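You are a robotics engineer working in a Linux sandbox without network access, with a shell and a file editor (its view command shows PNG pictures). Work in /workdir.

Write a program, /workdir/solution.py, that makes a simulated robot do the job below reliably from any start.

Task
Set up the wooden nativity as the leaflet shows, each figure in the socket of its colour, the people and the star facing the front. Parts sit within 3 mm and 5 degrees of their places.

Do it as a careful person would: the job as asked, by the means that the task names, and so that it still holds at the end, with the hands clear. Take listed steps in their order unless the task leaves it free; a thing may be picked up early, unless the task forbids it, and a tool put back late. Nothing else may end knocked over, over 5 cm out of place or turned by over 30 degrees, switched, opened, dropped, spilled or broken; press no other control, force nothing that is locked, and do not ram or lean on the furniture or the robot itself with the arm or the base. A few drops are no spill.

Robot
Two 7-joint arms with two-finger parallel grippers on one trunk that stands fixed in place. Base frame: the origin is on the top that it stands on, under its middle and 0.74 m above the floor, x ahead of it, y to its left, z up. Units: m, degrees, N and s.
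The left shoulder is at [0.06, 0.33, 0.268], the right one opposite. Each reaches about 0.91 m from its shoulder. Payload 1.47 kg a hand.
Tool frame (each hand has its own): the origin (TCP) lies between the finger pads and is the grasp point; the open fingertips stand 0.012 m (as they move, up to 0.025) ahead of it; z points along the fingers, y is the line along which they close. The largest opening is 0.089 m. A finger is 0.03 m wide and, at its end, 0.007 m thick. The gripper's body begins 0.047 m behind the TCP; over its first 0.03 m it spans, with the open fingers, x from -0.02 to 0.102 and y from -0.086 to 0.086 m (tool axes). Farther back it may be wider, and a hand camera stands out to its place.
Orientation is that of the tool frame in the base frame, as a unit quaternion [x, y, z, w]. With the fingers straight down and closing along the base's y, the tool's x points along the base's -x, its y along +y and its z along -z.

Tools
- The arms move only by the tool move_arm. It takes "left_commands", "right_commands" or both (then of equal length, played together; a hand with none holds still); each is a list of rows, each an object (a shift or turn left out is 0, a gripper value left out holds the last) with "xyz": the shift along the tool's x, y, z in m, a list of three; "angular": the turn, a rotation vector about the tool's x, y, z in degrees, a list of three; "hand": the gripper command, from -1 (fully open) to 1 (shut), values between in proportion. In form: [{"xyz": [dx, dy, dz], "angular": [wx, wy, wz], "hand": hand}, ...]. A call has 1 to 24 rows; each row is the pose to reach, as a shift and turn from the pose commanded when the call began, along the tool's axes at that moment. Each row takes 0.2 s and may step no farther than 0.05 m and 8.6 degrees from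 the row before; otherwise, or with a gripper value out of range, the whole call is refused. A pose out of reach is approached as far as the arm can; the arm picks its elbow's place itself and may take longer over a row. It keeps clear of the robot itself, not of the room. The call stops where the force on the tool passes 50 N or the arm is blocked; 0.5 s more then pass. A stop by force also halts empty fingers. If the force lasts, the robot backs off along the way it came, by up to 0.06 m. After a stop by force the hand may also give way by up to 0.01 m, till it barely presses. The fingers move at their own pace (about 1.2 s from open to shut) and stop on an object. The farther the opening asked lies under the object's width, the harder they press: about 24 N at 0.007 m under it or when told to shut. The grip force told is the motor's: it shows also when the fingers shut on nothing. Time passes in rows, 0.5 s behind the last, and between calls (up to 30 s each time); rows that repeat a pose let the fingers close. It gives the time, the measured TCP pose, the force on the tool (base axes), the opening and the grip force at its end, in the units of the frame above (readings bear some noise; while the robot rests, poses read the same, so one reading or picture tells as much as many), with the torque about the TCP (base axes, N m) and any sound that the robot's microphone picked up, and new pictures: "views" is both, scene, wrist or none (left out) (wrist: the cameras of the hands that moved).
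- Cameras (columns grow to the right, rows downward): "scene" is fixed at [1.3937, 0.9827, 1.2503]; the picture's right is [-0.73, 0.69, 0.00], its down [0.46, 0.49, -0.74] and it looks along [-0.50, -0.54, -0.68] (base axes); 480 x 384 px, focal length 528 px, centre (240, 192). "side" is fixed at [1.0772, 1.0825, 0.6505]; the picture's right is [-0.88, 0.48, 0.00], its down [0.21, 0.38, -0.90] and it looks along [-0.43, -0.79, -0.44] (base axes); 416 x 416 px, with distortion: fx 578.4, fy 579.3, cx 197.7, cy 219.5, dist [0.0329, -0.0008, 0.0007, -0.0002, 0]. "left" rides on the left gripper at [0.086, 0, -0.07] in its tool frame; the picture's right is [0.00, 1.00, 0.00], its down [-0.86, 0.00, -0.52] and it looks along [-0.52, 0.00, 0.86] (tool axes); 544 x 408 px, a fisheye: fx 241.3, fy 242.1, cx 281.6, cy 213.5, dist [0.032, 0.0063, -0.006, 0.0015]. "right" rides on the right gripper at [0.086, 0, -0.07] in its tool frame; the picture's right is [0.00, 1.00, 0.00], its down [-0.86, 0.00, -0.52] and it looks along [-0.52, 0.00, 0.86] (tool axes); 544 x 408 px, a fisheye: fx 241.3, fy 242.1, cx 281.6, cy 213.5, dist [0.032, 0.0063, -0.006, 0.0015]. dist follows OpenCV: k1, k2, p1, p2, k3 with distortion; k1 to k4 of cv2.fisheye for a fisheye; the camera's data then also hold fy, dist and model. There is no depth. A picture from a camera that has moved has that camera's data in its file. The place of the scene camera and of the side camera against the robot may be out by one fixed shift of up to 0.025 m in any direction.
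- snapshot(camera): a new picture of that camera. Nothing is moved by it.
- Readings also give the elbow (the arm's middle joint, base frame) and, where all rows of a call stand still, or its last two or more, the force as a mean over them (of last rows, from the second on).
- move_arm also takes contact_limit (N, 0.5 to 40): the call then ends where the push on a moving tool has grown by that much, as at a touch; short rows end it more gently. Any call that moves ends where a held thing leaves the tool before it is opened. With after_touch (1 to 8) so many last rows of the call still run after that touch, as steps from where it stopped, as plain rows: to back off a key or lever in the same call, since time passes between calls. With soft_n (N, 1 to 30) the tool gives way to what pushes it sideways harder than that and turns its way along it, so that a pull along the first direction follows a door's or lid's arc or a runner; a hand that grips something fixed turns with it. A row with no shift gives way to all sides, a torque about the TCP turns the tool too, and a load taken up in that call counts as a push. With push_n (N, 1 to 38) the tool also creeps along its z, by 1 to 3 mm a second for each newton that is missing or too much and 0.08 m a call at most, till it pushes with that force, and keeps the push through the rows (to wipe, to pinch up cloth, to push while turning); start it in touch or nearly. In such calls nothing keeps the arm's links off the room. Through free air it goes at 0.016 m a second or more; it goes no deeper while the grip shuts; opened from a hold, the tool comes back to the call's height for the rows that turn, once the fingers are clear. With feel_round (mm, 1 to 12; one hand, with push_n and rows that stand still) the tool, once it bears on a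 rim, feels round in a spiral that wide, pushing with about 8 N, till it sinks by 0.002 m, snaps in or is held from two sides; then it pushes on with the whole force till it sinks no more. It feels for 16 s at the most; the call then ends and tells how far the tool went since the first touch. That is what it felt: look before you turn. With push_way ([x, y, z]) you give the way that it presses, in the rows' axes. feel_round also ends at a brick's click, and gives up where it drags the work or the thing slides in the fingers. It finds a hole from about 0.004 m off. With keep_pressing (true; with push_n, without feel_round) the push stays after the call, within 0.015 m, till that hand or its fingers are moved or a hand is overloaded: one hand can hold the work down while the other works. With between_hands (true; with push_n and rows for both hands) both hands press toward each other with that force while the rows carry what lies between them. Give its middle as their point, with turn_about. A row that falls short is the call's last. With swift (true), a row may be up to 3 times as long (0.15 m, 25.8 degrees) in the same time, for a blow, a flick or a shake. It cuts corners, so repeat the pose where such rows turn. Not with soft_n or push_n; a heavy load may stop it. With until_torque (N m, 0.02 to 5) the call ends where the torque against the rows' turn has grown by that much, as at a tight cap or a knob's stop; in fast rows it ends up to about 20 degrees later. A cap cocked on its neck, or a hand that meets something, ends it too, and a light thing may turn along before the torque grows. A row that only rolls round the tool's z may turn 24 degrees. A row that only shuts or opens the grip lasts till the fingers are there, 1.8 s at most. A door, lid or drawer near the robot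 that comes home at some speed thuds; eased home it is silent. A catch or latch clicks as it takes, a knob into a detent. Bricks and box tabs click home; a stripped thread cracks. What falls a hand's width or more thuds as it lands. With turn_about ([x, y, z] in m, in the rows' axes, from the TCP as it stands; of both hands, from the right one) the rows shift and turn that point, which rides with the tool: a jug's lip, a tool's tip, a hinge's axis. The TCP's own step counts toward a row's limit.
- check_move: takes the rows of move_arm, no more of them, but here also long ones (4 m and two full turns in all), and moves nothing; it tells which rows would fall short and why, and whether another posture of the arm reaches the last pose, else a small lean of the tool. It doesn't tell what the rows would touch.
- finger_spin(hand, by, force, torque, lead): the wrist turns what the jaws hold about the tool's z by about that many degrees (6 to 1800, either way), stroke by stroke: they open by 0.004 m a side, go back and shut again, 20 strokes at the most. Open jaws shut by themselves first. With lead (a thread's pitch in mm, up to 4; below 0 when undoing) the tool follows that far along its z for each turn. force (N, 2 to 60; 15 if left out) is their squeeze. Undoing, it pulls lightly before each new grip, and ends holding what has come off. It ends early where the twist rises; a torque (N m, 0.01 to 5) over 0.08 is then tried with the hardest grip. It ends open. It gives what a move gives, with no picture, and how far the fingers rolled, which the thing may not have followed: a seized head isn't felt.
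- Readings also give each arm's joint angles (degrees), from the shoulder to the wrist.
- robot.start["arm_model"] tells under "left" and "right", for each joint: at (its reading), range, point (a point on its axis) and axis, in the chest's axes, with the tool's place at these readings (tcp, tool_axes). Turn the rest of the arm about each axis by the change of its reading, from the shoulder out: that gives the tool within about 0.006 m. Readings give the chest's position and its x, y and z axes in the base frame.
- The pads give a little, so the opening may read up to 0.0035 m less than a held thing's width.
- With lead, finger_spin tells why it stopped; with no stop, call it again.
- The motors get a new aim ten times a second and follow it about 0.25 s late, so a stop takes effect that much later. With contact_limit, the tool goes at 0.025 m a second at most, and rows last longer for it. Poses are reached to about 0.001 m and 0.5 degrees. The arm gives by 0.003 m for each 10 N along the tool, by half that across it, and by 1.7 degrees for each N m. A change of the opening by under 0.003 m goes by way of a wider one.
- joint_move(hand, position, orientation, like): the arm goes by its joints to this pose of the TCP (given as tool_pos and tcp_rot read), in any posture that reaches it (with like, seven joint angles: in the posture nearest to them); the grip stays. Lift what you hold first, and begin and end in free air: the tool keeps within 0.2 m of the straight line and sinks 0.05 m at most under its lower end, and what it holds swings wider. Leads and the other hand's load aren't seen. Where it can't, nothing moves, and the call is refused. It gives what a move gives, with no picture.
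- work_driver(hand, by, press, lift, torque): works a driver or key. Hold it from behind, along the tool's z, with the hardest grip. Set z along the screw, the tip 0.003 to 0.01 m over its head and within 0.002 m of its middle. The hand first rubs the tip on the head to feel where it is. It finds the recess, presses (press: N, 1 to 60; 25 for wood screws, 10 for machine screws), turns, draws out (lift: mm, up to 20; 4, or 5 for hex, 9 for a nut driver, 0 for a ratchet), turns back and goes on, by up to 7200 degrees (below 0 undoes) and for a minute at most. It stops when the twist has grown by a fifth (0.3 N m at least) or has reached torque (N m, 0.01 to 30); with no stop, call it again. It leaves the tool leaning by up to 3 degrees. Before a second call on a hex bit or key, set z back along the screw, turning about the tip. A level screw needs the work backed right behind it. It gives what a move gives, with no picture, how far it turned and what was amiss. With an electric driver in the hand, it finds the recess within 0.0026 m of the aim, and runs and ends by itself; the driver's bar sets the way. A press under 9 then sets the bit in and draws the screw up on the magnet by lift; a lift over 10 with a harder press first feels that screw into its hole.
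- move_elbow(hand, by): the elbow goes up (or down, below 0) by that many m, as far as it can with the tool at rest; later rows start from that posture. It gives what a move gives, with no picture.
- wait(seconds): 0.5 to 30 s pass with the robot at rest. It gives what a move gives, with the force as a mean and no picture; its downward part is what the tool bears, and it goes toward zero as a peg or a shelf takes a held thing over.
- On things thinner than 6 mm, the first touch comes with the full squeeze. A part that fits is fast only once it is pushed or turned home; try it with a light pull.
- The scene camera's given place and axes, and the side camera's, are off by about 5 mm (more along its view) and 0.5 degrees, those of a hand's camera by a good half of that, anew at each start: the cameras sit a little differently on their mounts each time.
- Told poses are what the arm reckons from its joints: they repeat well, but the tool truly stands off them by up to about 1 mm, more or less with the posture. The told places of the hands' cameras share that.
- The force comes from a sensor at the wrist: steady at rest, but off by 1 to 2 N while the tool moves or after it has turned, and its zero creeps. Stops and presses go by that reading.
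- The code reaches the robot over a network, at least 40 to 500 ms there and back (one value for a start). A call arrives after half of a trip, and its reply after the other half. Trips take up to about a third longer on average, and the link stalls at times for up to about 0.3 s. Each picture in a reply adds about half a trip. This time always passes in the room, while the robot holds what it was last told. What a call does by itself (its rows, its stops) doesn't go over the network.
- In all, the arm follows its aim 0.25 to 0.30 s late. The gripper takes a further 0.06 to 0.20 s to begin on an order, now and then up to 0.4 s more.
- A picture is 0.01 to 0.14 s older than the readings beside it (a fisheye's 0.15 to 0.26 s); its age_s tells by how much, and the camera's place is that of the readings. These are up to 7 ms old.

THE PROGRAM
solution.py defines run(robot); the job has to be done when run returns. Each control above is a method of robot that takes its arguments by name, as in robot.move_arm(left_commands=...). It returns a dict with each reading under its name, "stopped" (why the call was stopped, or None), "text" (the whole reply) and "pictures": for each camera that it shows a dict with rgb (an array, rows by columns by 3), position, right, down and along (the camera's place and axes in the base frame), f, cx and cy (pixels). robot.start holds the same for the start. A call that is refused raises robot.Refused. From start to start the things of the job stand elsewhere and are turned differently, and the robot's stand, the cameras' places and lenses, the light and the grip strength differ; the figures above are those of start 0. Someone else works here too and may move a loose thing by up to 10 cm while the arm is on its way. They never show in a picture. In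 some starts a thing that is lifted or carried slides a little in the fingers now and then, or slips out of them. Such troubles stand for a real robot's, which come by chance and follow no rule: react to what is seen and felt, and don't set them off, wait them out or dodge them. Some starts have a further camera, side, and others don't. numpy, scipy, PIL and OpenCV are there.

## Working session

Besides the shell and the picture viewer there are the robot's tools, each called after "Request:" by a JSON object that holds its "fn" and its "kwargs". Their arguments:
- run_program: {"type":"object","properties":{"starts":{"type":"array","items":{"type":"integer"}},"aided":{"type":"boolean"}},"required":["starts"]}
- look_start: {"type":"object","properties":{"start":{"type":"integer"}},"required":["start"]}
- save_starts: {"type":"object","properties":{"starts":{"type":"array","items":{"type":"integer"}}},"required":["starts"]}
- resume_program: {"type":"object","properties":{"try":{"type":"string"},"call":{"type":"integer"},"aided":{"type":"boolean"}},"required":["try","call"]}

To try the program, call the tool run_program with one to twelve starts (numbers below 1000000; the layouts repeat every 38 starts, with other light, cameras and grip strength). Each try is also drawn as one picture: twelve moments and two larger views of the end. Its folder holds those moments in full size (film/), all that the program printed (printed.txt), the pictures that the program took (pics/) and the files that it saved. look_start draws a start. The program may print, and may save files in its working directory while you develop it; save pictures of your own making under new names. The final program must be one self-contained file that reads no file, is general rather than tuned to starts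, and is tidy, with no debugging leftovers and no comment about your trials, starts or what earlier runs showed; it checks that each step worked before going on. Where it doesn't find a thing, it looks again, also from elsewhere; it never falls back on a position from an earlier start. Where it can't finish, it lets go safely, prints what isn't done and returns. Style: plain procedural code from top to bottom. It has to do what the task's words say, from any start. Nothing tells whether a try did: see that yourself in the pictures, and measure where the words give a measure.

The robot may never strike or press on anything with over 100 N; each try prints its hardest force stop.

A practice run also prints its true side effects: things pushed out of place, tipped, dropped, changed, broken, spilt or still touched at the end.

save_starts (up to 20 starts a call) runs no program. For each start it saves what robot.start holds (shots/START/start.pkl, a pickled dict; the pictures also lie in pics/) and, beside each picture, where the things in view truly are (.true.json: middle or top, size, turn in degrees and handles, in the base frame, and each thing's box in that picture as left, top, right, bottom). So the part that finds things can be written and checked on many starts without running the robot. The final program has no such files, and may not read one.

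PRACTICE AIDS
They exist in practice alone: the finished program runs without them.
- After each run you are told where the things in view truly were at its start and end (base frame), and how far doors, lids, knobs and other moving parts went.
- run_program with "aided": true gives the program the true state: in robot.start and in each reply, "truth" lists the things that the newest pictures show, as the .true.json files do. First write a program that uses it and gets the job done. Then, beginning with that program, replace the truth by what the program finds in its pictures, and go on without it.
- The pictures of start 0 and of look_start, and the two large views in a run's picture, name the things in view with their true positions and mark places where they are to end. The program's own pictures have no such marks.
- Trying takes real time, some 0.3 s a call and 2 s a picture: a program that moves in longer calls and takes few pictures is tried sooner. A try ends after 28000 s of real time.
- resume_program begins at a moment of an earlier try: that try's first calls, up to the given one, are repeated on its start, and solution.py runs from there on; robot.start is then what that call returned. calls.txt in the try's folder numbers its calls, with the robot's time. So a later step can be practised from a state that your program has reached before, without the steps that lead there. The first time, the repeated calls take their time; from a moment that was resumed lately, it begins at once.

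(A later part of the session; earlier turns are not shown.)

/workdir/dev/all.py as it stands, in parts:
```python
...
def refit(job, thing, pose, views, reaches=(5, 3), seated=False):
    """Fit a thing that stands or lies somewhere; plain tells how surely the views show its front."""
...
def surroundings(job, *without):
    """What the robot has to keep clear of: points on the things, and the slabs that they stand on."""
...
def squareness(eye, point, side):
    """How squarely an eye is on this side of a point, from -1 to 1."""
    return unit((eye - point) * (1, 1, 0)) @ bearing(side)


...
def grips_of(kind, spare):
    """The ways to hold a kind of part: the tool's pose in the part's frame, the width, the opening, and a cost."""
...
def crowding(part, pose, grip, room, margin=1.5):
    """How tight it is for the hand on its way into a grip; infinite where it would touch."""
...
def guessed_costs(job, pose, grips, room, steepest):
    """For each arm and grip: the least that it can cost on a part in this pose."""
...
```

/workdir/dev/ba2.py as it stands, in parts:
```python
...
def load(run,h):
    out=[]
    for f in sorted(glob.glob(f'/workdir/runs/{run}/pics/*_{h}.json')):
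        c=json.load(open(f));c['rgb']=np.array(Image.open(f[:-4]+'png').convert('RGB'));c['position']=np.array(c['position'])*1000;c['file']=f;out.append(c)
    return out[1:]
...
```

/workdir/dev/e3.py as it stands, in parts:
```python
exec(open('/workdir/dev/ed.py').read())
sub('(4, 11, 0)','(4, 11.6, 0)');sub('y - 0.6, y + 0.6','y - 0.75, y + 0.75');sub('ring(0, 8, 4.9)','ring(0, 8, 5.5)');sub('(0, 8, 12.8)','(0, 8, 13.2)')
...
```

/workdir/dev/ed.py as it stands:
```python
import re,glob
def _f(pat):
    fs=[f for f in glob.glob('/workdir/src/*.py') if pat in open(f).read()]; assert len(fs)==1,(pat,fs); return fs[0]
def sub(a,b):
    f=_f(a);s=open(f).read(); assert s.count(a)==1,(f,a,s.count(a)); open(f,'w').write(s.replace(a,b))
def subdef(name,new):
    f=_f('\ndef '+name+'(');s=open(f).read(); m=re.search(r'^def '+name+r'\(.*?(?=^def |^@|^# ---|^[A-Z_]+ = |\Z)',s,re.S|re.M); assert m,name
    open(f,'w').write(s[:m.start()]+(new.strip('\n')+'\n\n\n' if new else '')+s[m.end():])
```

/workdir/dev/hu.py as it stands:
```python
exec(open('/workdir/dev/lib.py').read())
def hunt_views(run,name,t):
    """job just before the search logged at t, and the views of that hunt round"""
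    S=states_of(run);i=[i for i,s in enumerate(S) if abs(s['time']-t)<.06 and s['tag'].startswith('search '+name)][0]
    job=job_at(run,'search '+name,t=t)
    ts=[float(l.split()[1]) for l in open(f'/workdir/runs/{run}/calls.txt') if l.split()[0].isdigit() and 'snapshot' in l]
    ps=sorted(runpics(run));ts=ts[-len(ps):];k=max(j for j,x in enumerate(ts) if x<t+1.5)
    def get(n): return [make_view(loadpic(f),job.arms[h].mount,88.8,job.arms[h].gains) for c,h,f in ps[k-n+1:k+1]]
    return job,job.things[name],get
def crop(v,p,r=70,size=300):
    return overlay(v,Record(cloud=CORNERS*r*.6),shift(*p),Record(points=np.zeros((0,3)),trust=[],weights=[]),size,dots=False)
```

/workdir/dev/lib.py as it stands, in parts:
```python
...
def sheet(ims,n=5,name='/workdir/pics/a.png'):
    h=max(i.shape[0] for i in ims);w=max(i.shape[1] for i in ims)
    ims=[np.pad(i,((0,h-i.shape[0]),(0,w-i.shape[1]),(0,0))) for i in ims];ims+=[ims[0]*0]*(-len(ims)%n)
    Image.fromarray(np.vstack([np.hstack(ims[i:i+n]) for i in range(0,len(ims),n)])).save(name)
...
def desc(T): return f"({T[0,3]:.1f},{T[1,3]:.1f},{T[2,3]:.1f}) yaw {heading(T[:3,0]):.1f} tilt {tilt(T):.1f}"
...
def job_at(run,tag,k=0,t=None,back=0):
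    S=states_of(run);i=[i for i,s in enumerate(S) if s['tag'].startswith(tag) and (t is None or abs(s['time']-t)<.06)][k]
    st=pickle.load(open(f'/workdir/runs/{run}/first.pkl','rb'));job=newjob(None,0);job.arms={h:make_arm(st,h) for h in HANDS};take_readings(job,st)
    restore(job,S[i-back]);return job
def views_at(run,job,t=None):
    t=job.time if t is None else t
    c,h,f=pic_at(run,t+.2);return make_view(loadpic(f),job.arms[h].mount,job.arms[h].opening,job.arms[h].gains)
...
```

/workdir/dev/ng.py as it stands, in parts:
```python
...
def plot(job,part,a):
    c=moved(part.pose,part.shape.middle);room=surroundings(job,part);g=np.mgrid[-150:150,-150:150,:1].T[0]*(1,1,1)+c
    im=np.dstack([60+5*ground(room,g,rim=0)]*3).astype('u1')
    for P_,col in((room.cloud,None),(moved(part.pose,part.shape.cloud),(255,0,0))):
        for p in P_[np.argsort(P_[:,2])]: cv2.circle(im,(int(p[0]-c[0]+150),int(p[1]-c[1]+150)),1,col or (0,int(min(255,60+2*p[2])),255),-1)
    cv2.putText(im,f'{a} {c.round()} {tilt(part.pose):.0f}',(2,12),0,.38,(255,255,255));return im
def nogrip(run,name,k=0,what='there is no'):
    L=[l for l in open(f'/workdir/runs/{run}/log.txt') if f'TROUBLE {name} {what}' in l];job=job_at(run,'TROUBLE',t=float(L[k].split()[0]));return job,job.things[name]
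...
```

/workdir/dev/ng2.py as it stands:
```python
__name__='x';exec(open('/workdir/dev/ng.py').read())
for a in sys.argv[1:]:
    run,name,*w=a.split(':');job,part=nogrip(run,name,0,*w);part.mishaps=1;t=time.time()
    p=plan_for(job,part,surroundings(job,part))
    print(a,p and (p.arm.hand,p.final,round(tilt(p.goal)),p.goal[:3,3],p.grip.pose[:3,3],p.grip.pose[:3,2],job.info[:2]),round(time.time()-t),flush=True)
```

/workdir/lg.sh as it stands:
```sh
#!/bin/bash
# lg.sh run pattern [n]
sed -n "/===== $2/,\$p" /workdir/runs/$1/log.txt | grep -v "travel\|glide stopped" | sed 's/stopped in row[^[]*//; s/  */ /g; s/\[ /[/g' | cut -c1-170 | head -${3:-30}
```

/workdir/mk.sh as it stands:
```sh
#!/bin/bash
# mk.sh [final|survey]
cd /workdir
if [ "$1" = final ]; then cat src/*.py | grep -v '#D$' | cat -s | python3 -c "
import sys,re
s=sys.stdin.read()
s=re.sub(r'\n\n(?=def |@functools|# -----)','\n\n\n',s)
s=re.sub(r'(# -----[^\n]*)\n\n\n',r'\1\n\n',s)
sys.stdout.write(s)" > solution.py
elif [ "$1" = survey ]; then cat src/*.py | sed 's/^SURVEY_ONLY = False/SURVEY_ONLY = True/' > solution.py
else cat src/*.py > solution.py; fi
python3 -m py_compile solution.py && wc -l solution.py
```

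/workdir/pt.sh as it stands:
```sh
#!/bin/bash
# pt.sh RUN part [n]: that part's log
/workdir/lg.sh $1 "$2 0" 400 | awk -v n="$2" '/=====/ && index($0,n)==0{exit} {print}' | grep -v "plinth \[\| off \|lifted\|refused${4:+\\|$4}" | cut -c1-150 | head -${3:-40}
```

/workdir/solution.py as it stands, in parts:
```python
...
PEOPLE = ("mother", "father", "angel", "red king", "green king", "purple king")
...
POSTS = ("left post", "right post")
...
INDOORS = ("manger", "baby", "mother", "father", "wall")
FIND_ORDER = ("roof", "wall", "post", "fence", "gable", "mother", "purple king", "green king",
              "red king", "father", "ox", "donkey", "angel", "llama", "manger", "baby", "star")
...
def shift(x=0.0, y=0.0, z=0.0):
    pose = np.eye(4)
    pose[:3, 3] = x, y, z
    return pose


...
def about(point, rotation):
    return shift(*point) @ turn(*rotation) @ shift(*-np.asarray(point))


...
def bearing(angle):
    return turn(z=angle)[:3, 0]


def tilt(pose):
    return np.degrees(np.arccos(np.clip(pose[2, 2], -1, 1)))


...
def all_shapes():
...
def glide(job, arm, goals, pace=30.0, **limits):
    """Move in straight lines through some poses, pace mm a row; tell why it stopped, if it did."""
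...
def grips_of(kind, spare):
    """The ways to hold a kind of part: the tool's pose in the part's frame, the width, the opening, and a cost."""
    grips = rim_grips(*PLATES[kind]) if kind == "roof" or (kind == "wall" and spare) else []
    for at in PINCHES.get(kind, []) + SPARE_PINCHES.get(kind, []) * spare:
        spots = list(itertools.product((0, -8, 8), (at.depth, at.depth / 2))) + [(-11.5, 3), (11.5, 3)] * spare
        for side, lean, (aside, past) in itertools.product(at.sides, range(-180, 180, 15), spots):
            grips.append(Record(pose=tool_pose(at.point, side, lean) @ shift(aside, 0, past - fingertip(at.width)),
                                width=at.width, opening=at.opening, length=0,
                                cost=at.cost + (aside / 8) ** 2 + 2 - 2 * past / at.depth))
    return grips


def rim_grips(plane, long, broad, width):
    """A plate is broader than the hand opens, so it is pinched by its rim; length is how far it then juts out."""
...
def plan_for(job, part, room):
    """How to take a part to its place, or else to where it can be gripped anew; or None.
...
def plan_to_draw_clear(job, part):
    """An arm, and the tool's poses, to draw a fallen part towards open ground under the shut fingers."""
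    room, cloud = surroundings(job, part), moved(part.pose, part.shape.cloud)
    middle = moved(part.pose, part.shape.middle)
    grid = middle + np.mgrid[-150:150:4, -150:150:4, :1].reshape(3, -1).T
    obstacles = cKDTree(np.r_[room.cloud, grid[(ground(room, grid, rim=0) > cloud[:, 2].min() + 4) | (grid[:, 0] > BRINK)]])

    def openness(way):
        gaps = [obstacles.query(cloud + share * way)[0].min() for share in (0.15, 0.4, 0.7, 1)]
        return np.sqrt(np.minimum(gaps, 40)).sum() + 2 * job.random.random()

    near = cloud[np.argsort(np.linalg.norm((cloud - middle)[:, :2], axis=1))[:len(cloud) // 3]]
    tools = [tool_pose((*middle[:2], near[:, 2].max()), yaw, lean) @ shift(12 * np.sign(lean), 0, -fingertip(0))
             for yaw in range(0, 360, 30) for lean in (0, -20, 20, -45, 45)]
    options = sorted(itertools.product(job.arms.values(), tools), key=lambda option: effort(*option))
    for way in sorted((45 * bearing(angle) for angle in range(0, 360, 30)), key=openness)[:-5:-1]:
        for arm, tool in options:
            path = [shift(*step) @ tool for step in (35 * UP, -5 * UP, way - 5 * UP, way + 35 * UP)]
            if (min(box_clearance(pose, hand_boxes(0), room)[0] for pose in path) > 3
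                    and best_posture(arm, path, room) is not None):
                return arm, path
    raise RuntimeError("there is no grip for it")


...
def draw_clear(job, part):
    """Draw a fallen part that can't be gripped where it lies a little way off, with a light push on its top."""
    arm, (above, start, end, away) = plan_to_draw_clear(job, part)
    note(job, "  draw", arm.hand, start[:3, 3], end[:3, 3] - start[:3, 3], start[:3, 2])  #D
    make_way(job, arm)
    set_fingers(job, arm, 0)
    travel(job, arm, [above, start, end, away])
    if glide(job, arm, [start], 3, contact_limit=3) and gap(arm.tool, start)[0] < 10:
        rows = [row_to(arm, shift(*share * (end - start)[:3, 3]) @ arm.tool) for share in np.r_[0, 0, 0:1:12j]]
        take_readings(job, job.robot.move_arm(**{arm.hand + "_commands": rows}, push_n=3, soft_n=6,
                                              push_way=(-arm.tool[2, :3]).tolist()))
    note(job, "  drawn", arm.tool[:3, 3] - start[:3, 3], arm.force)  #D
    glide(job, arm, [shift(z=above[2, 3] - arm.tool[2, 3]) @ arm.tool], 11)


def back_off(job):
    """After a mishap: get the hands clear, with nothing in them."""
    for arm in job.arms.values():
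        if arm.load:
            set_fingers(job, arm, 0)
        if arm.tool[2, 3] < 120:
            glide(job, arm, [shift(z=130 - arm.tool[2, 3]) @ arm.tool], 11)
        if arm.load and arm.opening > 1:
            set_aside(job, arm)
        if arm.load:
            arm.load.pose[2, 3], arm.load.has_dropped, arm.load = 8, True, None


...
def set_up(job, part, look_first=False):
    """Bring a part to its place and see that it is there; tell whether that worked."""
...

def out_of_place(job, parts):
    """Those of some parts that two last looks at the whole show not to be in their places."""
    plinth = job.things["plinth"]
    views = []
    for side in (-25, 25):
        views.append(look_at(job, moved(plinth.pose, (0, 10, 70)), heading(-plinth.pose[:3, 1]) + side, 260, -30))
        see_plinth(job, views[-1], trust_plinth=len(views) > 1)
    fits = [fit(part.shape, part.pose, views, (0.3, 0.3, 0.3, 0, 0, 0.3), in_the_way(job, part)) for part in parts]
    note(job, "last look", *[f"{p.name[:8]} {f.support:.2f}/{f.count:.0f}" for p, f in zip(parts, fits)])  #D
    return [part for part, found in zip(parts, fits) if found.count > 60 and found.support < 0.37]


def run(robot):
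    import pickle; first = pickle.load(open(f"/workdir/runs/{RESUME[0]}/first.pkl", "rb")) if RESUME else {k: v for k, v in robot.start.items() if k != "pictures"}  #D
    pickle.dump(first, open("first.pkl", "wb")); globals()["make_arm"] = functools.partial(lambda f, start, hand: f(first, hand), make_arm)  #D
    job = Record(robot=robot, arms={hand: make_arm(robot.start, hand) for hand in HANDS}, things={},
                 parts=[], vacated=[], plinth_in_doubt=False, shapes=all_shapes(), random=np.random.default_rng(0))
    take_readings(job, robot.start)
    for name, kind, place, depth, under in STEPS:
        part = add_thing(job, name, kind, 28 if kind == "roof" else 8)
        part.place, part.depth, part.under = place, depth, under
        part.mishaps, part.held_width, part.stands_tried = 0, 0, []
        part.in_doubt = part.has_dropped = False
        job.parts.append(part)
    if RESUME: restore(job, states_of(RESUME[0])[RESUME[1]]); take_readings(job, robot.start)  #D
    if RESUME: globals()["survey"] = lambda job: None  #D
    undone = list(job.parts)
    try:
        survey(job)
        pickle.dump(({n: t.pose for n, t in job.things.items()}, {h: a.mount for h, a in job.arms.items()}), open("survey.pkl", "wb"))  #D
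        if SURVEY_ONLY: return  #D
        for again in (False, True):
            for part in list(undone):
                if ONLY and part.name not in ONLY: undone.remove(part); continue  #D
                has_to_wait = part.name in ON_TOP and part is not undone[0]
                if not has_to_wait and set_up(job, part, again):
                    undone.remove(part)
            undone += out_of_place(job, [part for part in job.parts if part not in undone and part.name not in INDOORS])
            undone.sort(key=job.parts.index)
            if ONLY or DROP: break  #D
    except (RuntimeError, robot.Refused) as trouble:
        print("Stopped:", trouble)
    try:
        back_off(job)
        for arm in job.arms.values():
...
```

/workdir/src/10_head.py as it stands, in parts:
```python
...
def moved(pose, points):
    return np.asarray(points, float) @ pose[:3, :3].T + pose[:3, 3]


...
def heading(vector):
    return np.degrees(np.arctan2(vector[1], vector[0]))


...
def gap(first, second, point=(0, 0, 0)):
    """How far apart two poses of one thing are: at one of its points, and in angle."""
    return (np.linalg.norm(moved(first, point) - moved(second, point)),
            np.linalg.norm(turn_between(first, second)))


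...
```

Request:
{"fn": "run_program", "kwargs": {"starts": [196,199]}}

```text
start 196: the program ran to its end; ended at 856 s after 484 calls; force stops 0; side effects: none; picture: runs/034_start196/film.png
truly, at the start (base frame, m): nativity plinth middle [0.513, -0.035, 0.01], turned 90.0 degrees; painted back wall middle [0.446, -0.368, 0.057], turned 95.0 degrees; little fence middle [0.5, -0.413, 0.036], turned 95.0 degrees; stable post middle [0.48, -0.475, 0.066], turned 95.0 degrees; little fence middle [0.492, -0.314, 0.036], turned 95.0 degrees; stable post middle [0.461, -0.256, 0.066], turned 95.0 degrees; straw roof middle [0.633, -0.352, 0.031], turned 95.0 degrees; flowered gable middle [0.373, -0.382, 0.027], turned 113.0 degrees; gilt star middle [0.538, -0.26, 0.03], turned 95.0 degrees; mother figure middle [0.513, 0.27, 0.042], turned 90.0 degrees; father figure middle [0.453, 0.345, 0.042], turned 90.0 degrees; angel figure middle [0.452, 0.195, 0.042], turned 90.0 degrees; red king figure middle [0.513, 0.345, 0.042], turned 90.0 degrees; green king figure middle [0.453, 0.27, 0.042], turned 90.0 degrees; purple king figure middle [0.513, 0.195, 0.042], turned 90.0 degrees; llama figure middle [0.573, 0.347, 0.044], turned 90.0 degrees
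truly, at the end (base frame, m): nativity plinth middle [0.513, -0.035, 0.01], turned 90.0 degrees; painted back wall middle [0.435, -0.034, 0.057], turned 90.0 degrees; little fence middle [0.416, -0.223, 0.015], turned -100.0 degrees; stable post middle [0.505, -0.107, 0.066], turned -92.0 degrees; little fence middle [0.491, -0.314, 0.036], turned 95.0 degrees; stable post middle [0.47, -0.269, 0.065], turned 84.0 degrees; straw roof middle [0.632, -0.352, 0.031], turned 95.0 degrees; flowered gable middle [0.373, -0.382, 0.027], turned 113.0 degrees; gilt star middle [0.537, -0.26, 0.03], turned 95.0 degrees; mother figure middle [0.473, -0.076, 0.042], turned 83.0 degrees; father figure middle [0.453, 0.345, 0.042], turned 90.0 degrees; angel figure middle [0.452, 0.195, 0.042], turned 90.0 degrees; red king figure middle [0.513, 0.345, 0.042], turned 90.0 degrees; green king figure middle [0.453, 0.27, 0.042], turned 90.0 degrees; purple king figure middle [0.513, 0.195, 0.042], turned 90.0 degrees; llama figure middle [0.573, 0.347, 0.044], turned 90.0 degrees
mother: dropped
ox: dropped
wall: dropped
left fence: dropped
left fence: it had to be drawn clear
left fence: it had to be drawn clear
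left fence: it had to be drawn clear
left fence: it had to be drawn clear
left post: dropped
Not done: left fence

start 199: the program ran to its end; ended at 1203 s after 597 calls; force stops 0; side effects: none; picture: runs/034_start199/film.png
truly, at the start (base frame, m): nativity plinth middle [0.513, -0.035, 0.01], turned 90.0 degrees; painted back wall middle [0.424, -0.341, 0.057], turned 87.0 degrees; little fence middle [0.472, -0.394, 0.036], turned 87.0 degrees; stable post middle [0.443, -0.453, 0.066], turned 87.0 degrees; little fence middle [0.477, -0.294, 0.036], turned 87.0 degrees; stable post middle [0.454, -0.233, 0.066], turned 87.0 degrees; straw roof middle [0.611, -0.351, 0.031], turned 87.0 degrees; flowered gable middle [0.523, -0.377, 0.035], turned 87.0 degrees; gilt star middle [0.529, -0.247, 0.03], turned 87.0 degrees; mother figure middle [0.513, 0.27, 0.042], turned 90.0 degrees; father figure middle [0.453, 0.345, 0.042], turned 90.0 degrees; angel figure middle [0.452, 0.195, 0.042], turned 90.0 degrees; red king figure middle [0.508, 0.36, 0.042], turned -49.0 degrees; green king figure middle [0.453, 0.27, 0.042], turned 90.0 degrees; purple king figure middle [0.513, 0.195, 0.042], turned 90.0 degrees; llama figure middle [0.573, 0.347, 0.044], turned 90.0 degrees
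truly, at the end (base frame, m): nativity plinth middle [0.513, -0.035, 0.01], turned 90.0 degrees; painted back wall middle [0.435, -0.034, 0.057], turned 90.0 degrees; little fence middle [0.476, -0.395, 0.036], turned 87.0 degrees; stable post middle [0.443, -0.453, 0.066], turned 87.0 degrees; little fence middle [0.435, -0.156, 0.036], turned 91.0 degrees; stable post middle [0.505, -0.107, 0.066], turned 106.0 degrees; straw roof middle [0.611, -0.351, 0.031], turned 87.0 degrees; flowered gable middle [0.522, -0.377, 0.035], turned 87.0 degrees; gilt star middle [0.529, -0.247, 0.03], turned 87.0 degrees; mother figure middle [0.473, -0.076, 0.042], turned 88.0 degrees; father figure middle [0.453, 0.345, 0.042], turned 90.0 degrees; angel figure middle [0.452, 0.195, 0.042], turned 90.0 degrees; red king figure middle [0.508, 0.36, 0.042], turned -49.0 degrees; green king figure middle [0.453, 0.27, 0.042], turned 90.0 degrees; purple king figure middle [0.513, 0.195, 0.042], turned 90.0 degrees; llama figure middle [0.573, 0.346, 0.044], turned 90.0 degrees
mother: dropped
ox: dropped
wall: dropped
left fence: it is no longer where it was
left post: dropped
The nativity is set up.
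```

```bash
cd /workdir; for r in 034_start196 034_start199; do grep "  draw\|search \|DROP" runs/$r/log.txt | grep -B1 -A2 "  draw " | grep -v "^--" | sed 's/  */ /g; s/ col .*//' | cut -c1-120; echo; done; ./pt.sh 034_start196 mother 60 "travel\|plinth\|free\|neighb" | cut -c1-170 | tail -22;  grep "off mother" runs/034_start196/log.txt
```

```text
 353.8 search wall [ 425.01 -122.27 21.89] 112.44 47.86 sup 0.76 542.1
 353.8 draw right [ 458.59 -108.26 109.95] [-38.97 -22.5 0. ] [ 0. -0. -1.]
 371.7 drawn [ 0.21 -0.14 0.15] [0.1 0. 0.3]
 386.1 search wall [ 424.21 -121.49 22.52] 112.26 47.99 sup 0.79 581.95
 491.2 search right post [ 458.99 -254.66 10.3 ] 63.14 19.08 sup 0.79 313.3
 491.2 draw right [ 444.58 -224.87 48.37] [-45. 0. 0.] [ 0. -0. -1.]
 504.7 drawn [-45.78 -0.53 -2.67] [0. 0.1 0. ]
 521.7 search left fence [ 466.89 -222.23 15.16] -86.36 90.48 sup 0.62 541.5
 521.7 draw right [ 439.21 -224.11 48.1 ] [-45. 0. 0.] [ 0. -0. -1.]
 549.4 drawn [-45.01 0.61 -4.8 ] [-0.1 -0.3 0. ]
 569.7 search left fence [ 443.33 -227.18 17.67] -99.69 95.16 sup 0.61 692.15
 569.7 draw right [ 415.95 -223.42 46.38] [-38.97 22.5 0. ] [ 0. -0. -1.]
 588.2 drawn [ 0.25 0.72 -0.48] [-0.1 0.1 0.6]
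 607.2 search left fence [ 443.17 -227.46 17.48] -99.86 95.04 sup 0.62 622.95
 607.2 draw right [ 415.79 -223.62 46.39] [-38.97 22.5 0. ] [ 0. -0. -1.]
 626.5 drawn [0.81 0.32 0.01] [ 0. -0.2 -0.1]
 644.9 search left fence [ 443.22 -227.2 17.58] -99.75 95.08 sup 0.6 664.25
 644.9 draw right [ 415.84 -223.42 46.46] [-38.97 22.5 0. ] [ 0. -0. -1.]
 664.5 drawn [-0.24 0.92 -0.36] [-0.1 -0.3 0.2]
 684.9 DROP left post 0.42 [ 512.69 -352.8 91.32]
 718.0 search left post [ 516.7 -355.07 16.1 ] -169.38 90.09 sup 0.77 380.55
 718.0 draw right [ 527.16 -412.12 42.74] [ 38.97 -22.5 0. ] [ 0. -0. -1.]
 731.4 drawn [ 38.64 -22.48 5.46] [-0.7 1.4 2.7]
 747.2 search left post [ 537.31 -370.39 15.85] 10.62 89.98 sup 0.73 397.4

 203.4 search mother [495.76 292.01 19.97] 22.06 90.6 sup 0.7 534.0
 203.4 draw left [483.03 322.99 51.14] [ 22.5 -38.97 0. ] [ 0. -0. -1.]
 220.7 drawn [ 22.37 -40.09 5.06] [-0.8 1.5 4.3]
 241.4 search mother [500.7 274.16 20.16] 20.15 91.95 sup 0.72 580.3
 548.5 search ox [ 537.31 -109. 29.32] -148.95 93.08 sup 0.69 450.9
 548.5 draw right [522.85 -89.15 57.26] [38.97 22.5 0. ] [ 0. -0. -1.]
 564.9 drawn [40.05 23.05 2.74] [-0.9 0.7 2.9]
 583.3 search ox [ 545.67 -104.14 29.65] -151.87 93.25 sup 0.69 442.2
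 828.9 search wall [ 427.36 -330.64 19.93] 86.71 46.9 sup 0.78 556.95
 828.9 draw right [ 463.13 -332.67 109.1 ] [-45. 0. 0.] [ 0. -0. -1.]
 841.5 drawn [ 0.17 0.17 -0.6 ] [ 0.1 -0.1 0.5]
 858.2 search wall [ 427.8 -330.62 19.84] 86.66 46.86 sup 0.81 498.05
 952.7 search left fence [ 476.64 -295.6 8.95] 86.32 9.49 sup 0.62 526.2
 952.7 draw right [ 481.2 -295.91 83.63] [ 22.5 -38.97 0. ] [ 0. -0. -1.]
 969.3 drawn [ 22.1 -38.99 1.47] [ 0. 0.3 -0.3]
 987.5 search left fence [ 477.06 -291.62 14.07] -94.66 15.01 sup 0.63 436.15

 83.7 ===== mother 0
 118.1 see mother [-0.11 -0.15 -0. ] [0. 0. -1.62] sup 0.73 297 plain 68.07 rival 0.39
 118.1 plan left final 24.2 [0. -0. 42.91] [-0. 0. -1.] [-0.92 -0.38 0. ] 2 2.9238882 [0.89 0. ]
 125.0 see mother [0.16 0.28 -0. ] [0. -0. 122.23] sup 0.56 196 plain 0.09 rival 0.34
 130.9 shut 22.8 -0.34 -0.09 [-0.2 -0.1 -0.3]
 135.3 DROP mother 0.29 [515.39 269.93 51.35]
 139.1 TROUBLE mother dropped
 139.1 ===== mother 1
 151.1 see mother [-2.09 0.76 0. ] [5.37 -1.91 -113.18] sup 0.14 220 plain 0.06 rival 0.15
 165.0 search mother [532.79 276.72 8. ] 98.84 0.0 sup 0.59 458.3 col 1.0 plain 6.51
 180.6 search mother [532.72 276.81 8. ] 95.97 0.0 sup 0.67 512.8 col 0.99 plain 14.5
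 188.2 see mother [0.18 -0.47 0. ] [0. 0. 3.56] sup 0.7 196 plain 53.44 rival 0.29
 188.2 plan left final 24.2 [0. -0. 42.91] [-0. 0. -1.] [-0.38 -0.92 0. ] 3 2.0935285 [0. 0.]
 194.5 see mother [-0.42 0.19 -0. ] [0. 0. -0.18] sup 0.56 219 plain 9.07 rival 0.27
 200.3 shut 22.8 0.16 0.11 [-0.1 0. 0.4]
 207.8 held [0.53 -0.64 0.06 0. 0.07 -2.12] 0.72 192 | slid [0.2 -0.67 0.48] [-0.07 -0.27 -1.04] 0.72 1
 213.2 held [0.7 -0.64 0.09 0. 0.04 -0.28] 0.71 193 | slid [0.12 -0.67 0.8 ] [0. -0.47 -0.67] 0.72 1
 217.3 insert 0 [0.42 0.3 0.15] [0.38 -0.1 0.26] [-0.1 -0.1 -0.1]
 220.4 ===== mother 2
 228.8 see mother [-0.77 0.01 -0.3 ] [-0.05 0.33 -0. ] sup 0.84 269 plain 66.15 rival 0.44
 118.1   off mother 348.01 0.09
 188.2   off mother 356.76 9.57
 228.8   off mother 0.83 0.34
```

```bash
cd /workdir && timeout 200 python3 - <<'E'
__name__='x';exec(open('/workdir/dev/ng.py').read())
run='034_start196'
job=job_at(run,'off mother',t=228.8);m=job.things['mother'];ts=[float(l.split()[1]) for l in open(f'/workdir/runs/{run}/calls.txt') if l.split()[0].isdigit() and 'snapshot' in l]
for t in ts:
    if 225<t<850:
        v=views_at(run,job,t-.2)
        if gap(v.pose,m.pose)[0]<300 and squareness(v.pose[:3,3],m.pose[:3,3],0)>.6:
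            f=refit(job,m,m.pose,[v])
            if f.plain>12: print(t,round(heading(f.pose[:3,0]),1),round(f.plain),round(f.support,2))
job,part=nogrip(run,'left fence',2,'it had to')
room=surroundings(job,part);G=grips_of(part.kind,True);c=guessed_costs(job,part.pose,G,room,.1);ch=list(itertools.product(job.arms.values(),G))
f=np.flatnonzero(np.isfinite(c));f2=[k for k in f if crowding(part,part.pose,ch[k][1],room)<np.inf];print(len(f),len(f2),desc(part.pose),part.pose[2,:3])
c=moved(part.pose,part.shape.middle)
sheet([plot(job,part,'f')]+[crop(views_at(run,job,t),c,100) for t in (594,600,607)]+[crop(views_at(run,job,t),m.pose[:3,3]+(0,0,40),100) for t in (340,346,353)],4)
E
```

```text
228.9 90.0 66 0.84
314.5 88.7 27 0.8
487.9 83.7 13 0.73
565.4 83.5 32 0.82
600.7 83.7 20 0.8
638.6 83.0 30 0.76
310 0 (443.2,-227.5,17.5) yaw -99.9 tilt 95.0 [ 0.35  0.93 -0.09]
```

View /workdir/pics/a.png

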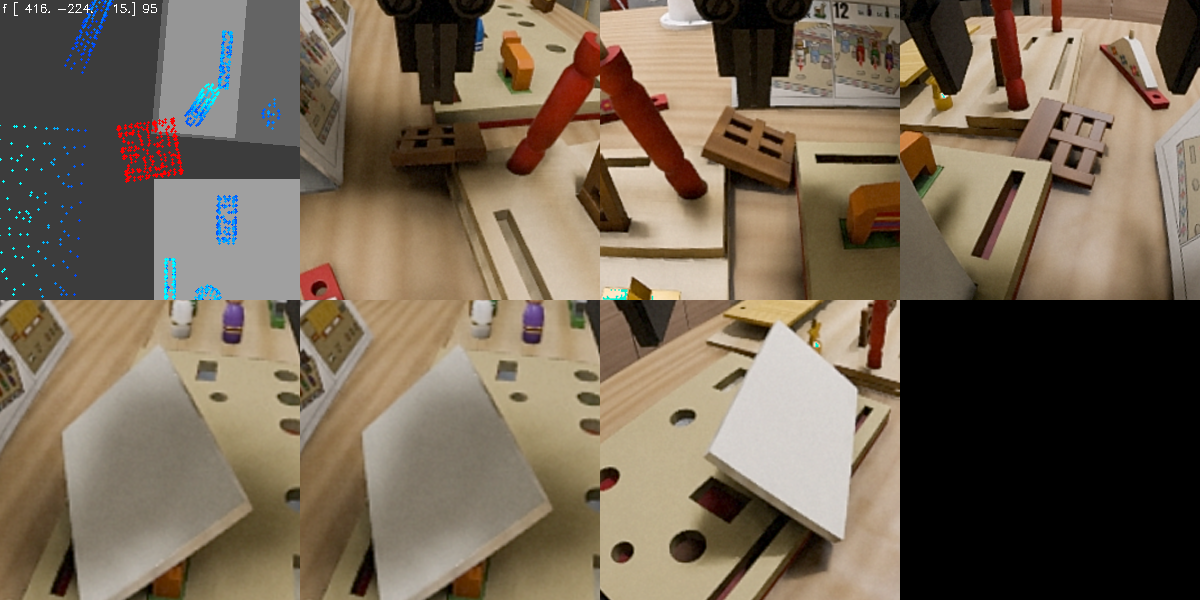

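```bash
cd /workdir && cat > /tmp/e.py <<'E'
exec(open('/workdir/dev/ed.py').read())
sub('''                                cost=at.cost + (aside / 8) ** 2 + 2 - 2 * past / at.depth))
''','''                                cost=at.cost + (aside / 8) ** 2 + 2 - 2 * past / at.depth))
    if kind == "fence":  # It is square, so what holds it from side to side also holds it from foot to top.
        grips += [Record(**{**vars(grip), "pose": about((0, 0, 28), (0, angle, 0)) @ grip.pose})
                  for grip in grips if grip.width > 50 for angle in (90, -90)]
''')
sub('''    if glide(job, arm, [start], 3, contact_limit=3) and gap(arm.tool, start)[0] < 10:''','''    if glide(job, arm, [shift(z=-12) @ start], 3, contact_limit=3) and gap(arm.tool, start)[0] < 13:''')
sub('(45 * bearing(angle) for angle in range(0, 360, 30))','(55 * bearing(angle) for angle in range(0, 360, 30))')
sub('''            arm.load.pose[2, 3], arm.load.has_dropped, arm.load = 8, True, None
''','''            arm.load.pose[2, 3], arm.load.has_dropped, job.had_a_fall = 8, True, True
            arm.load = None
''')
sub('''def out_of_place(job, parts):''','''def check_after_fall(job, undone):
    """Put right the parts that a falling one may have turned or knocked; list those for which that fails."""
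    job.had_a_fall = False
    covered = () if job.things["roof"] in undone else INDOORS + POSTS
    exposed = [part for part in job.parts if part.name in EASILY_UPSET and part.name not in covered]
    return [part for part in exposed if part not in undone and not set_up(job, part, look_first=True)]


def out_of_place(job, parts):''')
sub('''FIND_ORDER =''','''EASILY_UPSET = ("baby",) + PEOPLE + POSTS
FIND_ORDER =''')
sub('''                    undone.remove(part)
            undone += out''','''                    undone.remove(part)
                if job.had_a_fall:
                    undone += check_after_fall(job, undone)
            undone += out''')
sub('''                 parts=[], vacated=[], plinth_in_doubt=False, shapes=all_shapes(), random=np.random.default_rng(0))''','''                 parts=[], vacated=[], plinth_in_doubt=False, had_a_fall=False, shapes=all_shapes(),
                 random=np.random.default_rng(0))''')
E
python3 /tmp/e.py; timeout 200 python3 dev/ng2.py "034_start196:left fence:it had to" "031_start318:right fence" | sed 's/array//g' | cut -c1-170; timeout 100 python3 - <<'E'
__name__='x';exec(open('/workdir/dev/ng.py').read())
job,part=nogrip('034_start196','left fence',2,'it had to');p=plan_for(job,part,surroundings(job,part));print(p and (p.final,tilt(p.goal),p.grip.pose[:3,1]))
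E
./mk.sh final; python3 -m pyflakes solution.py 2>&1 | head; python3 - <<'E'
import ast,re,collections
s=open('/workdir/solution.py').read();t=ast.parse(s)
loads=collections.Counter(n.id for n in ast.walk(t) if isinstance(n,ast.Name) and isinstance(n.ctx,ast.Load))
for n in t.body:
    names=[n.name] if isinstance(n,ast.FunctionDef) else [m.id for x in getattr(n,'targets',[]) for m in ast.walk(x) if isinstance(m,ast.Name)] + [a.asname or a.name for a in getattr(n,'names',[])]
    for k in names:
        if not loads[k]: print('unused global',k)
al={n.attr for n in ast.walk(t) if isinstance(n,ast.Attribute) and isinstance(n.ctx,ast.Load)}
st={n.attr for n in ast.walk(t) if isinstance(n,ast.Attribute) and isinstance(n.ctx,ast.Store)}|{k.arg for n in ast.walk(t) if isinstance(n,ast.Call) and getattr(n.func,'id','')=='Record' for k in n.keywords if k.arg}
print('unused attrs',st-al)
for f in t.body:
    if isinstance(f,ast.FunctionDef):
        l={n.id for n in ast.walk(f) if isinstance(n,ast.Name) and isinstance(n.ctx,ast.Load)}
        u=({n.id for n in ast.walk(f) if isinstance(n,ast.Name) and isinstance(n.ctx,ast.Store)}|{a.arg for a in f.args.args})-l-{'_'}
        if u: print(f.name,u)
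print([ (i+1,len(l)) for i,l in enumerate(s.split('\n')) if len(l)>120]); print(re.findall(r'.*(?:note\(|pickle|open\(|#D|truth).*',s))
E
```

```text
034_start196:left fence:it had to ('right', np.False_, 90, ([584.94, -56.9 ,  42.74]), ([15.36, 20.36, 28.  ]), ([-0.5 , -0.87, -0.  ]), (1421, np.float32(20.59673))) 9
031_start318:right fence ('left', np.False_, 90, ([543.39, -10.53,  31.14]), ([ 9.71, 14.01, 28.  ]), ([ 0.26, -0.97,  0.  ]), (1057, np.float32(19.889538))) 9
(np.False_, np.float64(90.0), array([-0., -0.,  1.]))
2204 solution.py
python3.13: No module named pyflakes
unused attrs {'misses', 'low', 'change', 'free', 'sights'}
[(550, 122), (740, 121), (841, 129), (1620, 121), (1672, 121), (1724, 124), (1815, 121), (1866, 124)]
[]
```

```bash
cd /workdir && cat src/30_vision.py; grep -n "low=\|free=\|\.low\b" src/20_shapes.py; for n in 550 740 841 1620 1672 1724 1815 1866; do sed -n ${n}p solution.py; done
```

```text
# ---------------------------------------------------------------- pictures

def project(view, points):
    """Where points appear in a hand camera's fisheye picture."""
    local = (points - view.pose[:3, 3]) @ view.pose[:3, :3]
    off_axis = np.sqrt(local[..., 0] ** 2 + local[..., 1] ** 2) + 1e-9
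    angle = np.minimum(np.arctan2(off_axis, local[..., 2]), 1.6)
    square, (k1, k2, k3, k4) = angle * angle, view.dist
    bent = angle * (1 + square * (k1 + square * (k2 + square * (k3 + square * k4))))
    return local[..., :2] * (bent / off_axis)[..., None] * view.focal + view.centre


def sample(image, pixels):
    grid = np.asarray(pixels, np.float32).reshape(len(pixels), -1, 2)
    values = cv2.remap(image, grid, None, cv2.INTER_LINEAR)
    return values.reshape(pixels.shape[:-1] + image.shape[2:])


def nearest_pixels(image, pixels):
    """Rows and columns of the nearest pixels; outside the picture, those of its border."""
    return (np.clip(pixels[..., 1] + 0.5, 0, image.shape[0] - 1).astype(int),
            np.clip(pixels[..., 0] + 0.5, 0, image.shape[1] - 1).astype(int))


def look_up(image, pixels):
    return image[nearest_pixels(image, pixels)]


TINTS = (16, 64, 40)


def tint_numbers(rgb):
    """Each colour's cell in a table of brightness, redness and yellowness."""
    red, green, blue = np.moveaxis(np.sqrt(np.clip(rgb, 0, 1) + 0.02), -1, 0)
    cells = ((red + green + blue) / 3 * 16, (red - green + 0.24) / 0.012, (green - blue + 0.24) / 0.02)
    return np.ravel_multi_index([cell.astype(int) for cell in cells], TINTS, mode="clip")


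def tint_shares(tints):
    counts = np.bincount(tints, minlength=np.prod(TINTS)).reshape(TINTS)
    return gaussian_filter(counts.astype(np.float32) / len(tints), 0.6).ravel()


@functools.cache
def paint_shares():
    """For each paint, how often it shows each tint under changing light."""
    random, count = np.random.default_rng(0), 60000
    blends = random.dirichlet([0.6, 0.8, 0.5, 0.08], count)
    blends[::12] = random.uniform(0.45, 1, (count // 12, 1)) * (1, 0, 0, 0)
    gains = np.exp(random.normal(0, 0.08, (count, 1)) + random.normal(0, 0.012, (count, 3)))
    grain = random.normal(0, 1.5, (count, 3))
    return np.array([tint_shares(tint_numbers((blends @ (looks + [SHEEN]) * gains + grain) / 255))
                     for looks in PAINT.values()])


def make_view(picture, mount, opening, gains=(1, 1, 1)):
    """A picture with its camera, which truly sits at mount from its told pose; gains undo its colour cast."""
    told = shift(*np.array(picture["position"]) * 1000)
    axes = np.c_[picture["right"], picture["down"], picture["along"]]
    told[:3, :3] = Rotation.from_matrix(axes).as_matrix()
    rgb = np.asarray(picture["rgb"], np.float32) * np.float32(gains) / 255
    view = Record(picture=picture, told=told, pose=told @ mount, rgb=rgb, light=cv2.GaussianBlur(rgb ** 2.2, (0, 0), 0.6),
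                  focal=np.array([picture["f"], picture["fy"]]), dist=np.array(picture["dist"]),
                  centre=np.array([picture["cx"], picture["cy"]]) - 0.5)
    rows, columns = np.indices(rgb.shape[:2])
    clear = np.hypot(columns - view.centre[0], rows - view.centre[1]) < 1.11 * view.focal[0]
    clear = np.pad(clear[4:-4, 4:-4], 4).astype(np.uint8)
    steps = np.array(list(itertools.product(np.linspace(-1, 1, 5), repeat=3)))
    for middle, half in zip(*hand_boxes(opening)):
        if abs(middle[0]) < 10:
            outline = project(view, moved(view.pose @ inverse(CAMERA), middle + half * steps))
            outline = cv2.convexHull(outline.astype(np.int32))
            cv2.fillConvexPoly(clear, outline, 0)
    view.clear = cv2.erode(clear, np.ones((5, 5), np.uint8)) > 0
    view.tints = tint_numbers(rgb)
    down, right = np.gradient(np.log(view.light + 0.01), axis=(0, 1))
    ways = (down - 1j * right) ** 2  # Squared, so that a line has one value whichever way it runs.
    view.lines = gaussian_filter(view.clear * ways.sum(2) / (abs(ways).sum(2) + 0.03), 0.8)
    return view


def hidden(eye, points, triangles, slack=0.6):
    """Which points have one of the triangles between themselves and the eye."""
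    rays, spokes = (points - eye).astype(np.float32), (triangles - eye).astype(np.float32)
    walls = np.cross(spokes[:, [1, 2, 0]], spokes[:, [2, 0, 1]])
    volumes = (walls[:, 0] * spokes[:, 0]).sum(1)
    walls = walls[volumes < -1e-3] / volumes[volumes < -1e-3, None, None]
    u, v, w = (rays @ walls[:, i].T for i in range(3))
    beyond = 1 + slack / np.linalg.norm(rays, axis=1, keepdims=True)
    return ((u > 0) & (v > 0) & (w > 0) & (u + v + w > beyond)).any(1)


def in_sight(view, shape, pose, points, others):
    """Which of a shape's points the camera sees; others are (shape, pose) that may be in the way."""
    eye, world = view.pose[:3, 3], moved(pose, points)
    seen = look_up(view.clear, project(view, world))
    for other, place in [(shape, pose)] + list(others):
        middle = moved(place, other.middle) - eye
        near = seen & (np.linalg.norm(np.cross(unit(world - eye), middle), axis=1) < other.radius)
        if near.any():
            back = inverse(place)
            seen[near] = ~hidden(moved(back, eye), moved(back, world[near]), other.solid)
    return seen


def expected_edges(view, shape, pose, others):
    """Points on the outlines, creases and painted borders that a view should show."""
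    edges, eye = shape.edges, moved(inverse(pose), view.pose[:3, 3])
    facing = (unit(eye - shape.corners[:, 0]) * shape.normals).sum(1)[edges.faces]
    outline = (facing[:, 0] * facing[:, 1] < 0) & ~edges.flat
    painted = edges.paints[:, 0] != edges.paints[:, 1]
    chosen = np.flatnonzero(outline | ((facing.min(1) > 0.2) & (painted | edges.sharp)))
    rays = edges.points[chosen] - eye
    spans = np.linalg.norm(np.cross(edges.ways[chosen], rays), axis=1) / (rays ** 2).sum(1)
    run = np.cumsum(spans * edges.lengths[chosen] * view.focal[0])
    chosen = chosen[np.unique(run // max(2.0, run.max(initial=0) / 700), return_index=True)[1]]
    chosen = chosen[in_sight(view, shape, pose, edges.points[chosen], others)]
    points, ways = edges.points[chosen], edges.ways[chosen]
    near_side = facing[chosen].argmax(1)
    outward = unit(np.cross(ways, points - eye))
    inner = shape.corners[edges.faces[chosen, near_side]].mean(1) - points
    outward *= -np.sign((outward * inner).sum(1))[:, None]
    past = eye + (points + 0.7 * outward - eye) * 3
    free = outline[chosen] & ~hidden(eye, past, shape.solid)
    return Record(points=points, ways=ways, outward=outward, free=free,
                  inside=edges.paints[chosen, near_side], flat=edges.flat[chosen],
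                  outside=np.where(painted[chosen] & ~outline[chosen],
                                   edges.paints[chosen, 1 - near_side], -1),
                  weights=np.where(free | painted[chosen], 1.0, 0.35))


def find_edges(view, pose, edges, reach):
    """Note, across each expected edge, where the picture has edges and how well they suit it."""
    edges.pixels = project(view, moved(pose, edges.points))
    along = unit(project(view, moved(pose, edges.points + 0.1 * edges.ways)) - edges.pixels)
    outward = project(view, moved(pose, edges.points + 0.1 * edges.outward)) - edges.pixels
    edges.across = unit(outward - along * (outward * along).sum(1, keepdims=True))
    steps = np.arange(-reach - 1, reach + 1.1, 0.5)
    line = edges.pixels[:, None] + edges.across[:, None] * steps[:, None]
    light = sum(sample(view.light, line + along[:, None] * aside) for aside in (-1, 0, 1)) / 3
    rise = light[:, 2:] - light[:, :-2]
    slope = np.linalg.norm(rise / np.sqrt(light.mean(1, keepdims=True) + 0.01), axis=2)
    before, here, after = slope[:, :-2], slope[:, 1:-1], slope[:, 2:]
    peak = (here > before) & (here >= after)
    edges.offsets = steps[2:-2] + peak * 0.25 * (after - before) / np.maximum(
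        2 * here - before - after, 1e-9)
    change = (rise / (light[:, 2:] + light[:, :-2] + 0.012))[:, 1:-1]
    contrast = (change ** 2).sum(2)
    edges.merits = peak * contrast / (contrast + 0.1 ** 2) * look_up(view.clear, line[:, 2:-2])

    inside, outside = LIT[edges.inside], LIT[edges.outside]
    agreement = (unit(change) * unit((outside - inside) / (outside + inside))[:, None]).sum(2)
    known = (edges.outside >= 0) & (edges.inside != PAINTS.index("hole"))
    edges.merits[known] *= np.clip(0.3 + agreement[known], 0.02, 1)


def match_edges(view, pose, edges, blur):
    """For each edge: how many pixels off the likeliest picture edge lies, and how sure that is."""
    now = ((project(view, moved(pose, edges.points)) - edges.pixels) * edges.across).sum(1)
    misses = edges.offsets - now[:, None]
    votes = edges.merits ** 2 * np.exp(-0.5 * (misses / blur) ** 2)
    total = votes.sum(1) + 1e-9
    return (votes * misses).sum(1) / total, total / (total + 0.1)


def nudged(pose, frame, change):
    """A pose after a small shift and turn (six numbers) along and about the axes of a frame."""
    return frame @ shift(*change[:3]) @ turn(*change[3:]) @ inverse(frame) @ pose


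def edge_slopes(view, pose, edges, frame):
    """How far each edge moves across itself, in pixels, for each of the six numbers of a nudge."""
    world = moved(pose, edges.points)
    pixels = project(view, world[:, None] + np.r_[np.zeros((1, 3)), np.eye(3) * 0.01])
    pull = ((pixels[:, 1:] - pixels[:, :1]) * edges.across[:, None]).sum(2) * 100
    lever = np.radians(np.cross(world - frame[:3, 3], pull))
    return np.c_[pull @ frame[:3, :3], lever @ frame[:3, :3]]


def fit(shape, pose, views, play, others=(), frame=None, reaches=(6, 3)):
    """Fit a shape's edges to the views.

    play is how far the pose may be off, along and about the axes of the frame (by default the
    base's axes at the shape's origin).  The result has the pose, the share of the edges that the
    pictures bear out, their number, and the doubt that is left in the six numbers.
    """
    frame = shift(*pose[:3, 3]) if frame is None else frame
    stiffness = np.diag(1 / np.maximum(play, 1e-4) ** 2)
    start, change, sights, normal = pose, np.zeros(6), [], stiffness
    for reach in reaches:
        sights = [(view, expected_edges(view, shape, pose, others)) for view in views]
        sights = [(view, edges) for view, edges in sights if len(edges.points) > 5]
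        for view, edges in sights:
            find_edges(view, pose, edges, reach)
            edges.slopes = edge_slopes(view, pose, edges, frame)
        for blur in np.repeat(np.geomspace(reach / 2, max(reach / 6, 0.55), 3), 2):
            normal, pull = stiffness.copy(), -stiffness @ change
            for view, edges in sights:
                misses, trust = match_edges(view, pose, edges, blur)
                weighted = edges.slopes.T * trust * edges.weights / max(blur, 1) ** 2
                normal += weighted @ edges.slopes
                pull += weighted @ misses
            change += np.linalg.solve(normal, pull)
            pose = nudged(start, frame, change)
    borne_out = count = 0.0
    for view, edges in sights:
        edges.misses, edges.trust = match_edges(view, pose, edges, 0.5)
        borne_out += edges.trust @ edges.weights
        count += edges.weights.sum()
    return Record(pose=pose, support=borne_out / (count + 5), count=count, sights=sights,
                  change=change, doubt=np.linalg.inv(normal))


def calibrate(arm, plinth, views, others):
    """Find how a hand's camera sits on its mount, and its colour cast, from its views of the plinth."""
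    def as_pose(numbers):
        return shift(*numbers[:3]) @ turn(*numbers[3:])

    def misses(numbers):
        place = plinth.pose @ shift(*numbers[6:8]) @ turn(z=numbers[8])
        rows = [numbers[:6] / (5, 5, 5, 1, 1, 1)]
        for view, found, weight in sightings:
            pose = view.told @ as_pose(numbers[:6]) @ inverse(view.pose) @ found.pose
            rows.append(weight @ np.r_[pose[:3, 3] - place[:3, 3], turn_between(place, pose)])
        return np.concatenate(rows)

    wobble = np.diag([0.3, 0.3, 0.3, 0.08, 0.08, 0.08]) ** 2
    starts = [search_plinth([view], heading(plinth.pose[:3, 0]) + np.arange(-3, 4)) for view in views]
    for reaches in ((10, 5, 3), (5, 3)):
        fits = [fit(plinth.shape, plinth.pose if start is None else start, [view], (3, 3, 3, 0.4, 0.4, 0.6),
                    others, reaches=reaches) for view, start in zip(views, starts)]
        sightings = [(view, found, np.linalg.cholesky(np.linalg.inv(found.doubt + wobble)).T)
                     for view, found in zip(views, fits) if found.support > 0.45 and found.count > 250]
        numbers = least_squares(misses, np.zeros(9), loss="soft_l1", f_scale=2).x
        arm.mount = as_pose(numbers[:6])
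        arm.rest = misses(numbers)[6:].reshape(-1, 6), [round(f.support, 2) for f in fits], numbers  #D
        plinth.pose = plinth.pose @ shift(*numbers[6:8]) @ turn(z=numbers[8])
        for view in views:
            view.pose = view.told @ arm.mount
        starts = [plinth.pose] * len(views)
    top = moved(plinth.pose, plinth.shape.skin.points[plinth.shape.skin.normals[:, 2] > 0.5] * (0.9, 0.9, 1))
    colours = np.concatenate([look_up(view.rgb, project(view, top))[look_up(view.clear, project(view, top))]
                              for view in views])
    lit = np.array_split(colours[np.argsort(colours[:, 1])], 20)[17:19]
    arm.gains = LIT_PLINTH / np.concatenate(lit).mean(0)
    return len(sightings)


172:                  low=low, high=high, middle=middle, radius=radius)
    view = Record(picture=picture, told=told, pose=told @ mount, rgb=rgb, light=cv2.GaussianBlur(rgb ** 2.2, (0, 0), 0.6),
    return ([(other.shape, other.pose) for other in job.things.values() if other is not thing and other.pose is not None]
    spots[:, 2] = levels(spots) + (random.exponential(10 + shape.radius / 6, count) if fallen else shape.skin.points[anchors, 2])
    "post": [pinch((0, 0, z), 7, 16, ALL_ROUND, 1) for z in (10, 42, 58, 93)] + [pinch((0, 0, 108), 7, 6, ALL_ROUND, 3)],
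        return [(shift(z=up) @ tool @ shift(z=-back), grip.opening) for up, back in ((35, 40), (0, 40), (0, 20), (0, 0))]
        least = min(least, *[box_clearance(shift(z=up) @ steps[-1][0], hand_boxes(grip.width), room)[0] for up in (30, 60)])
    return [pose for pose, (apart, above) in zip(poses, gaps) if apart > 8 and above > -2 and is_borne(part, pose, room)]
    obstacles = cKDTree(np.r_[room.cloud, grid[(ground(room, grid, rim=0) > cloud[:, 2].min() + 4) | (grid[:, 0] > BRINK)]])
```

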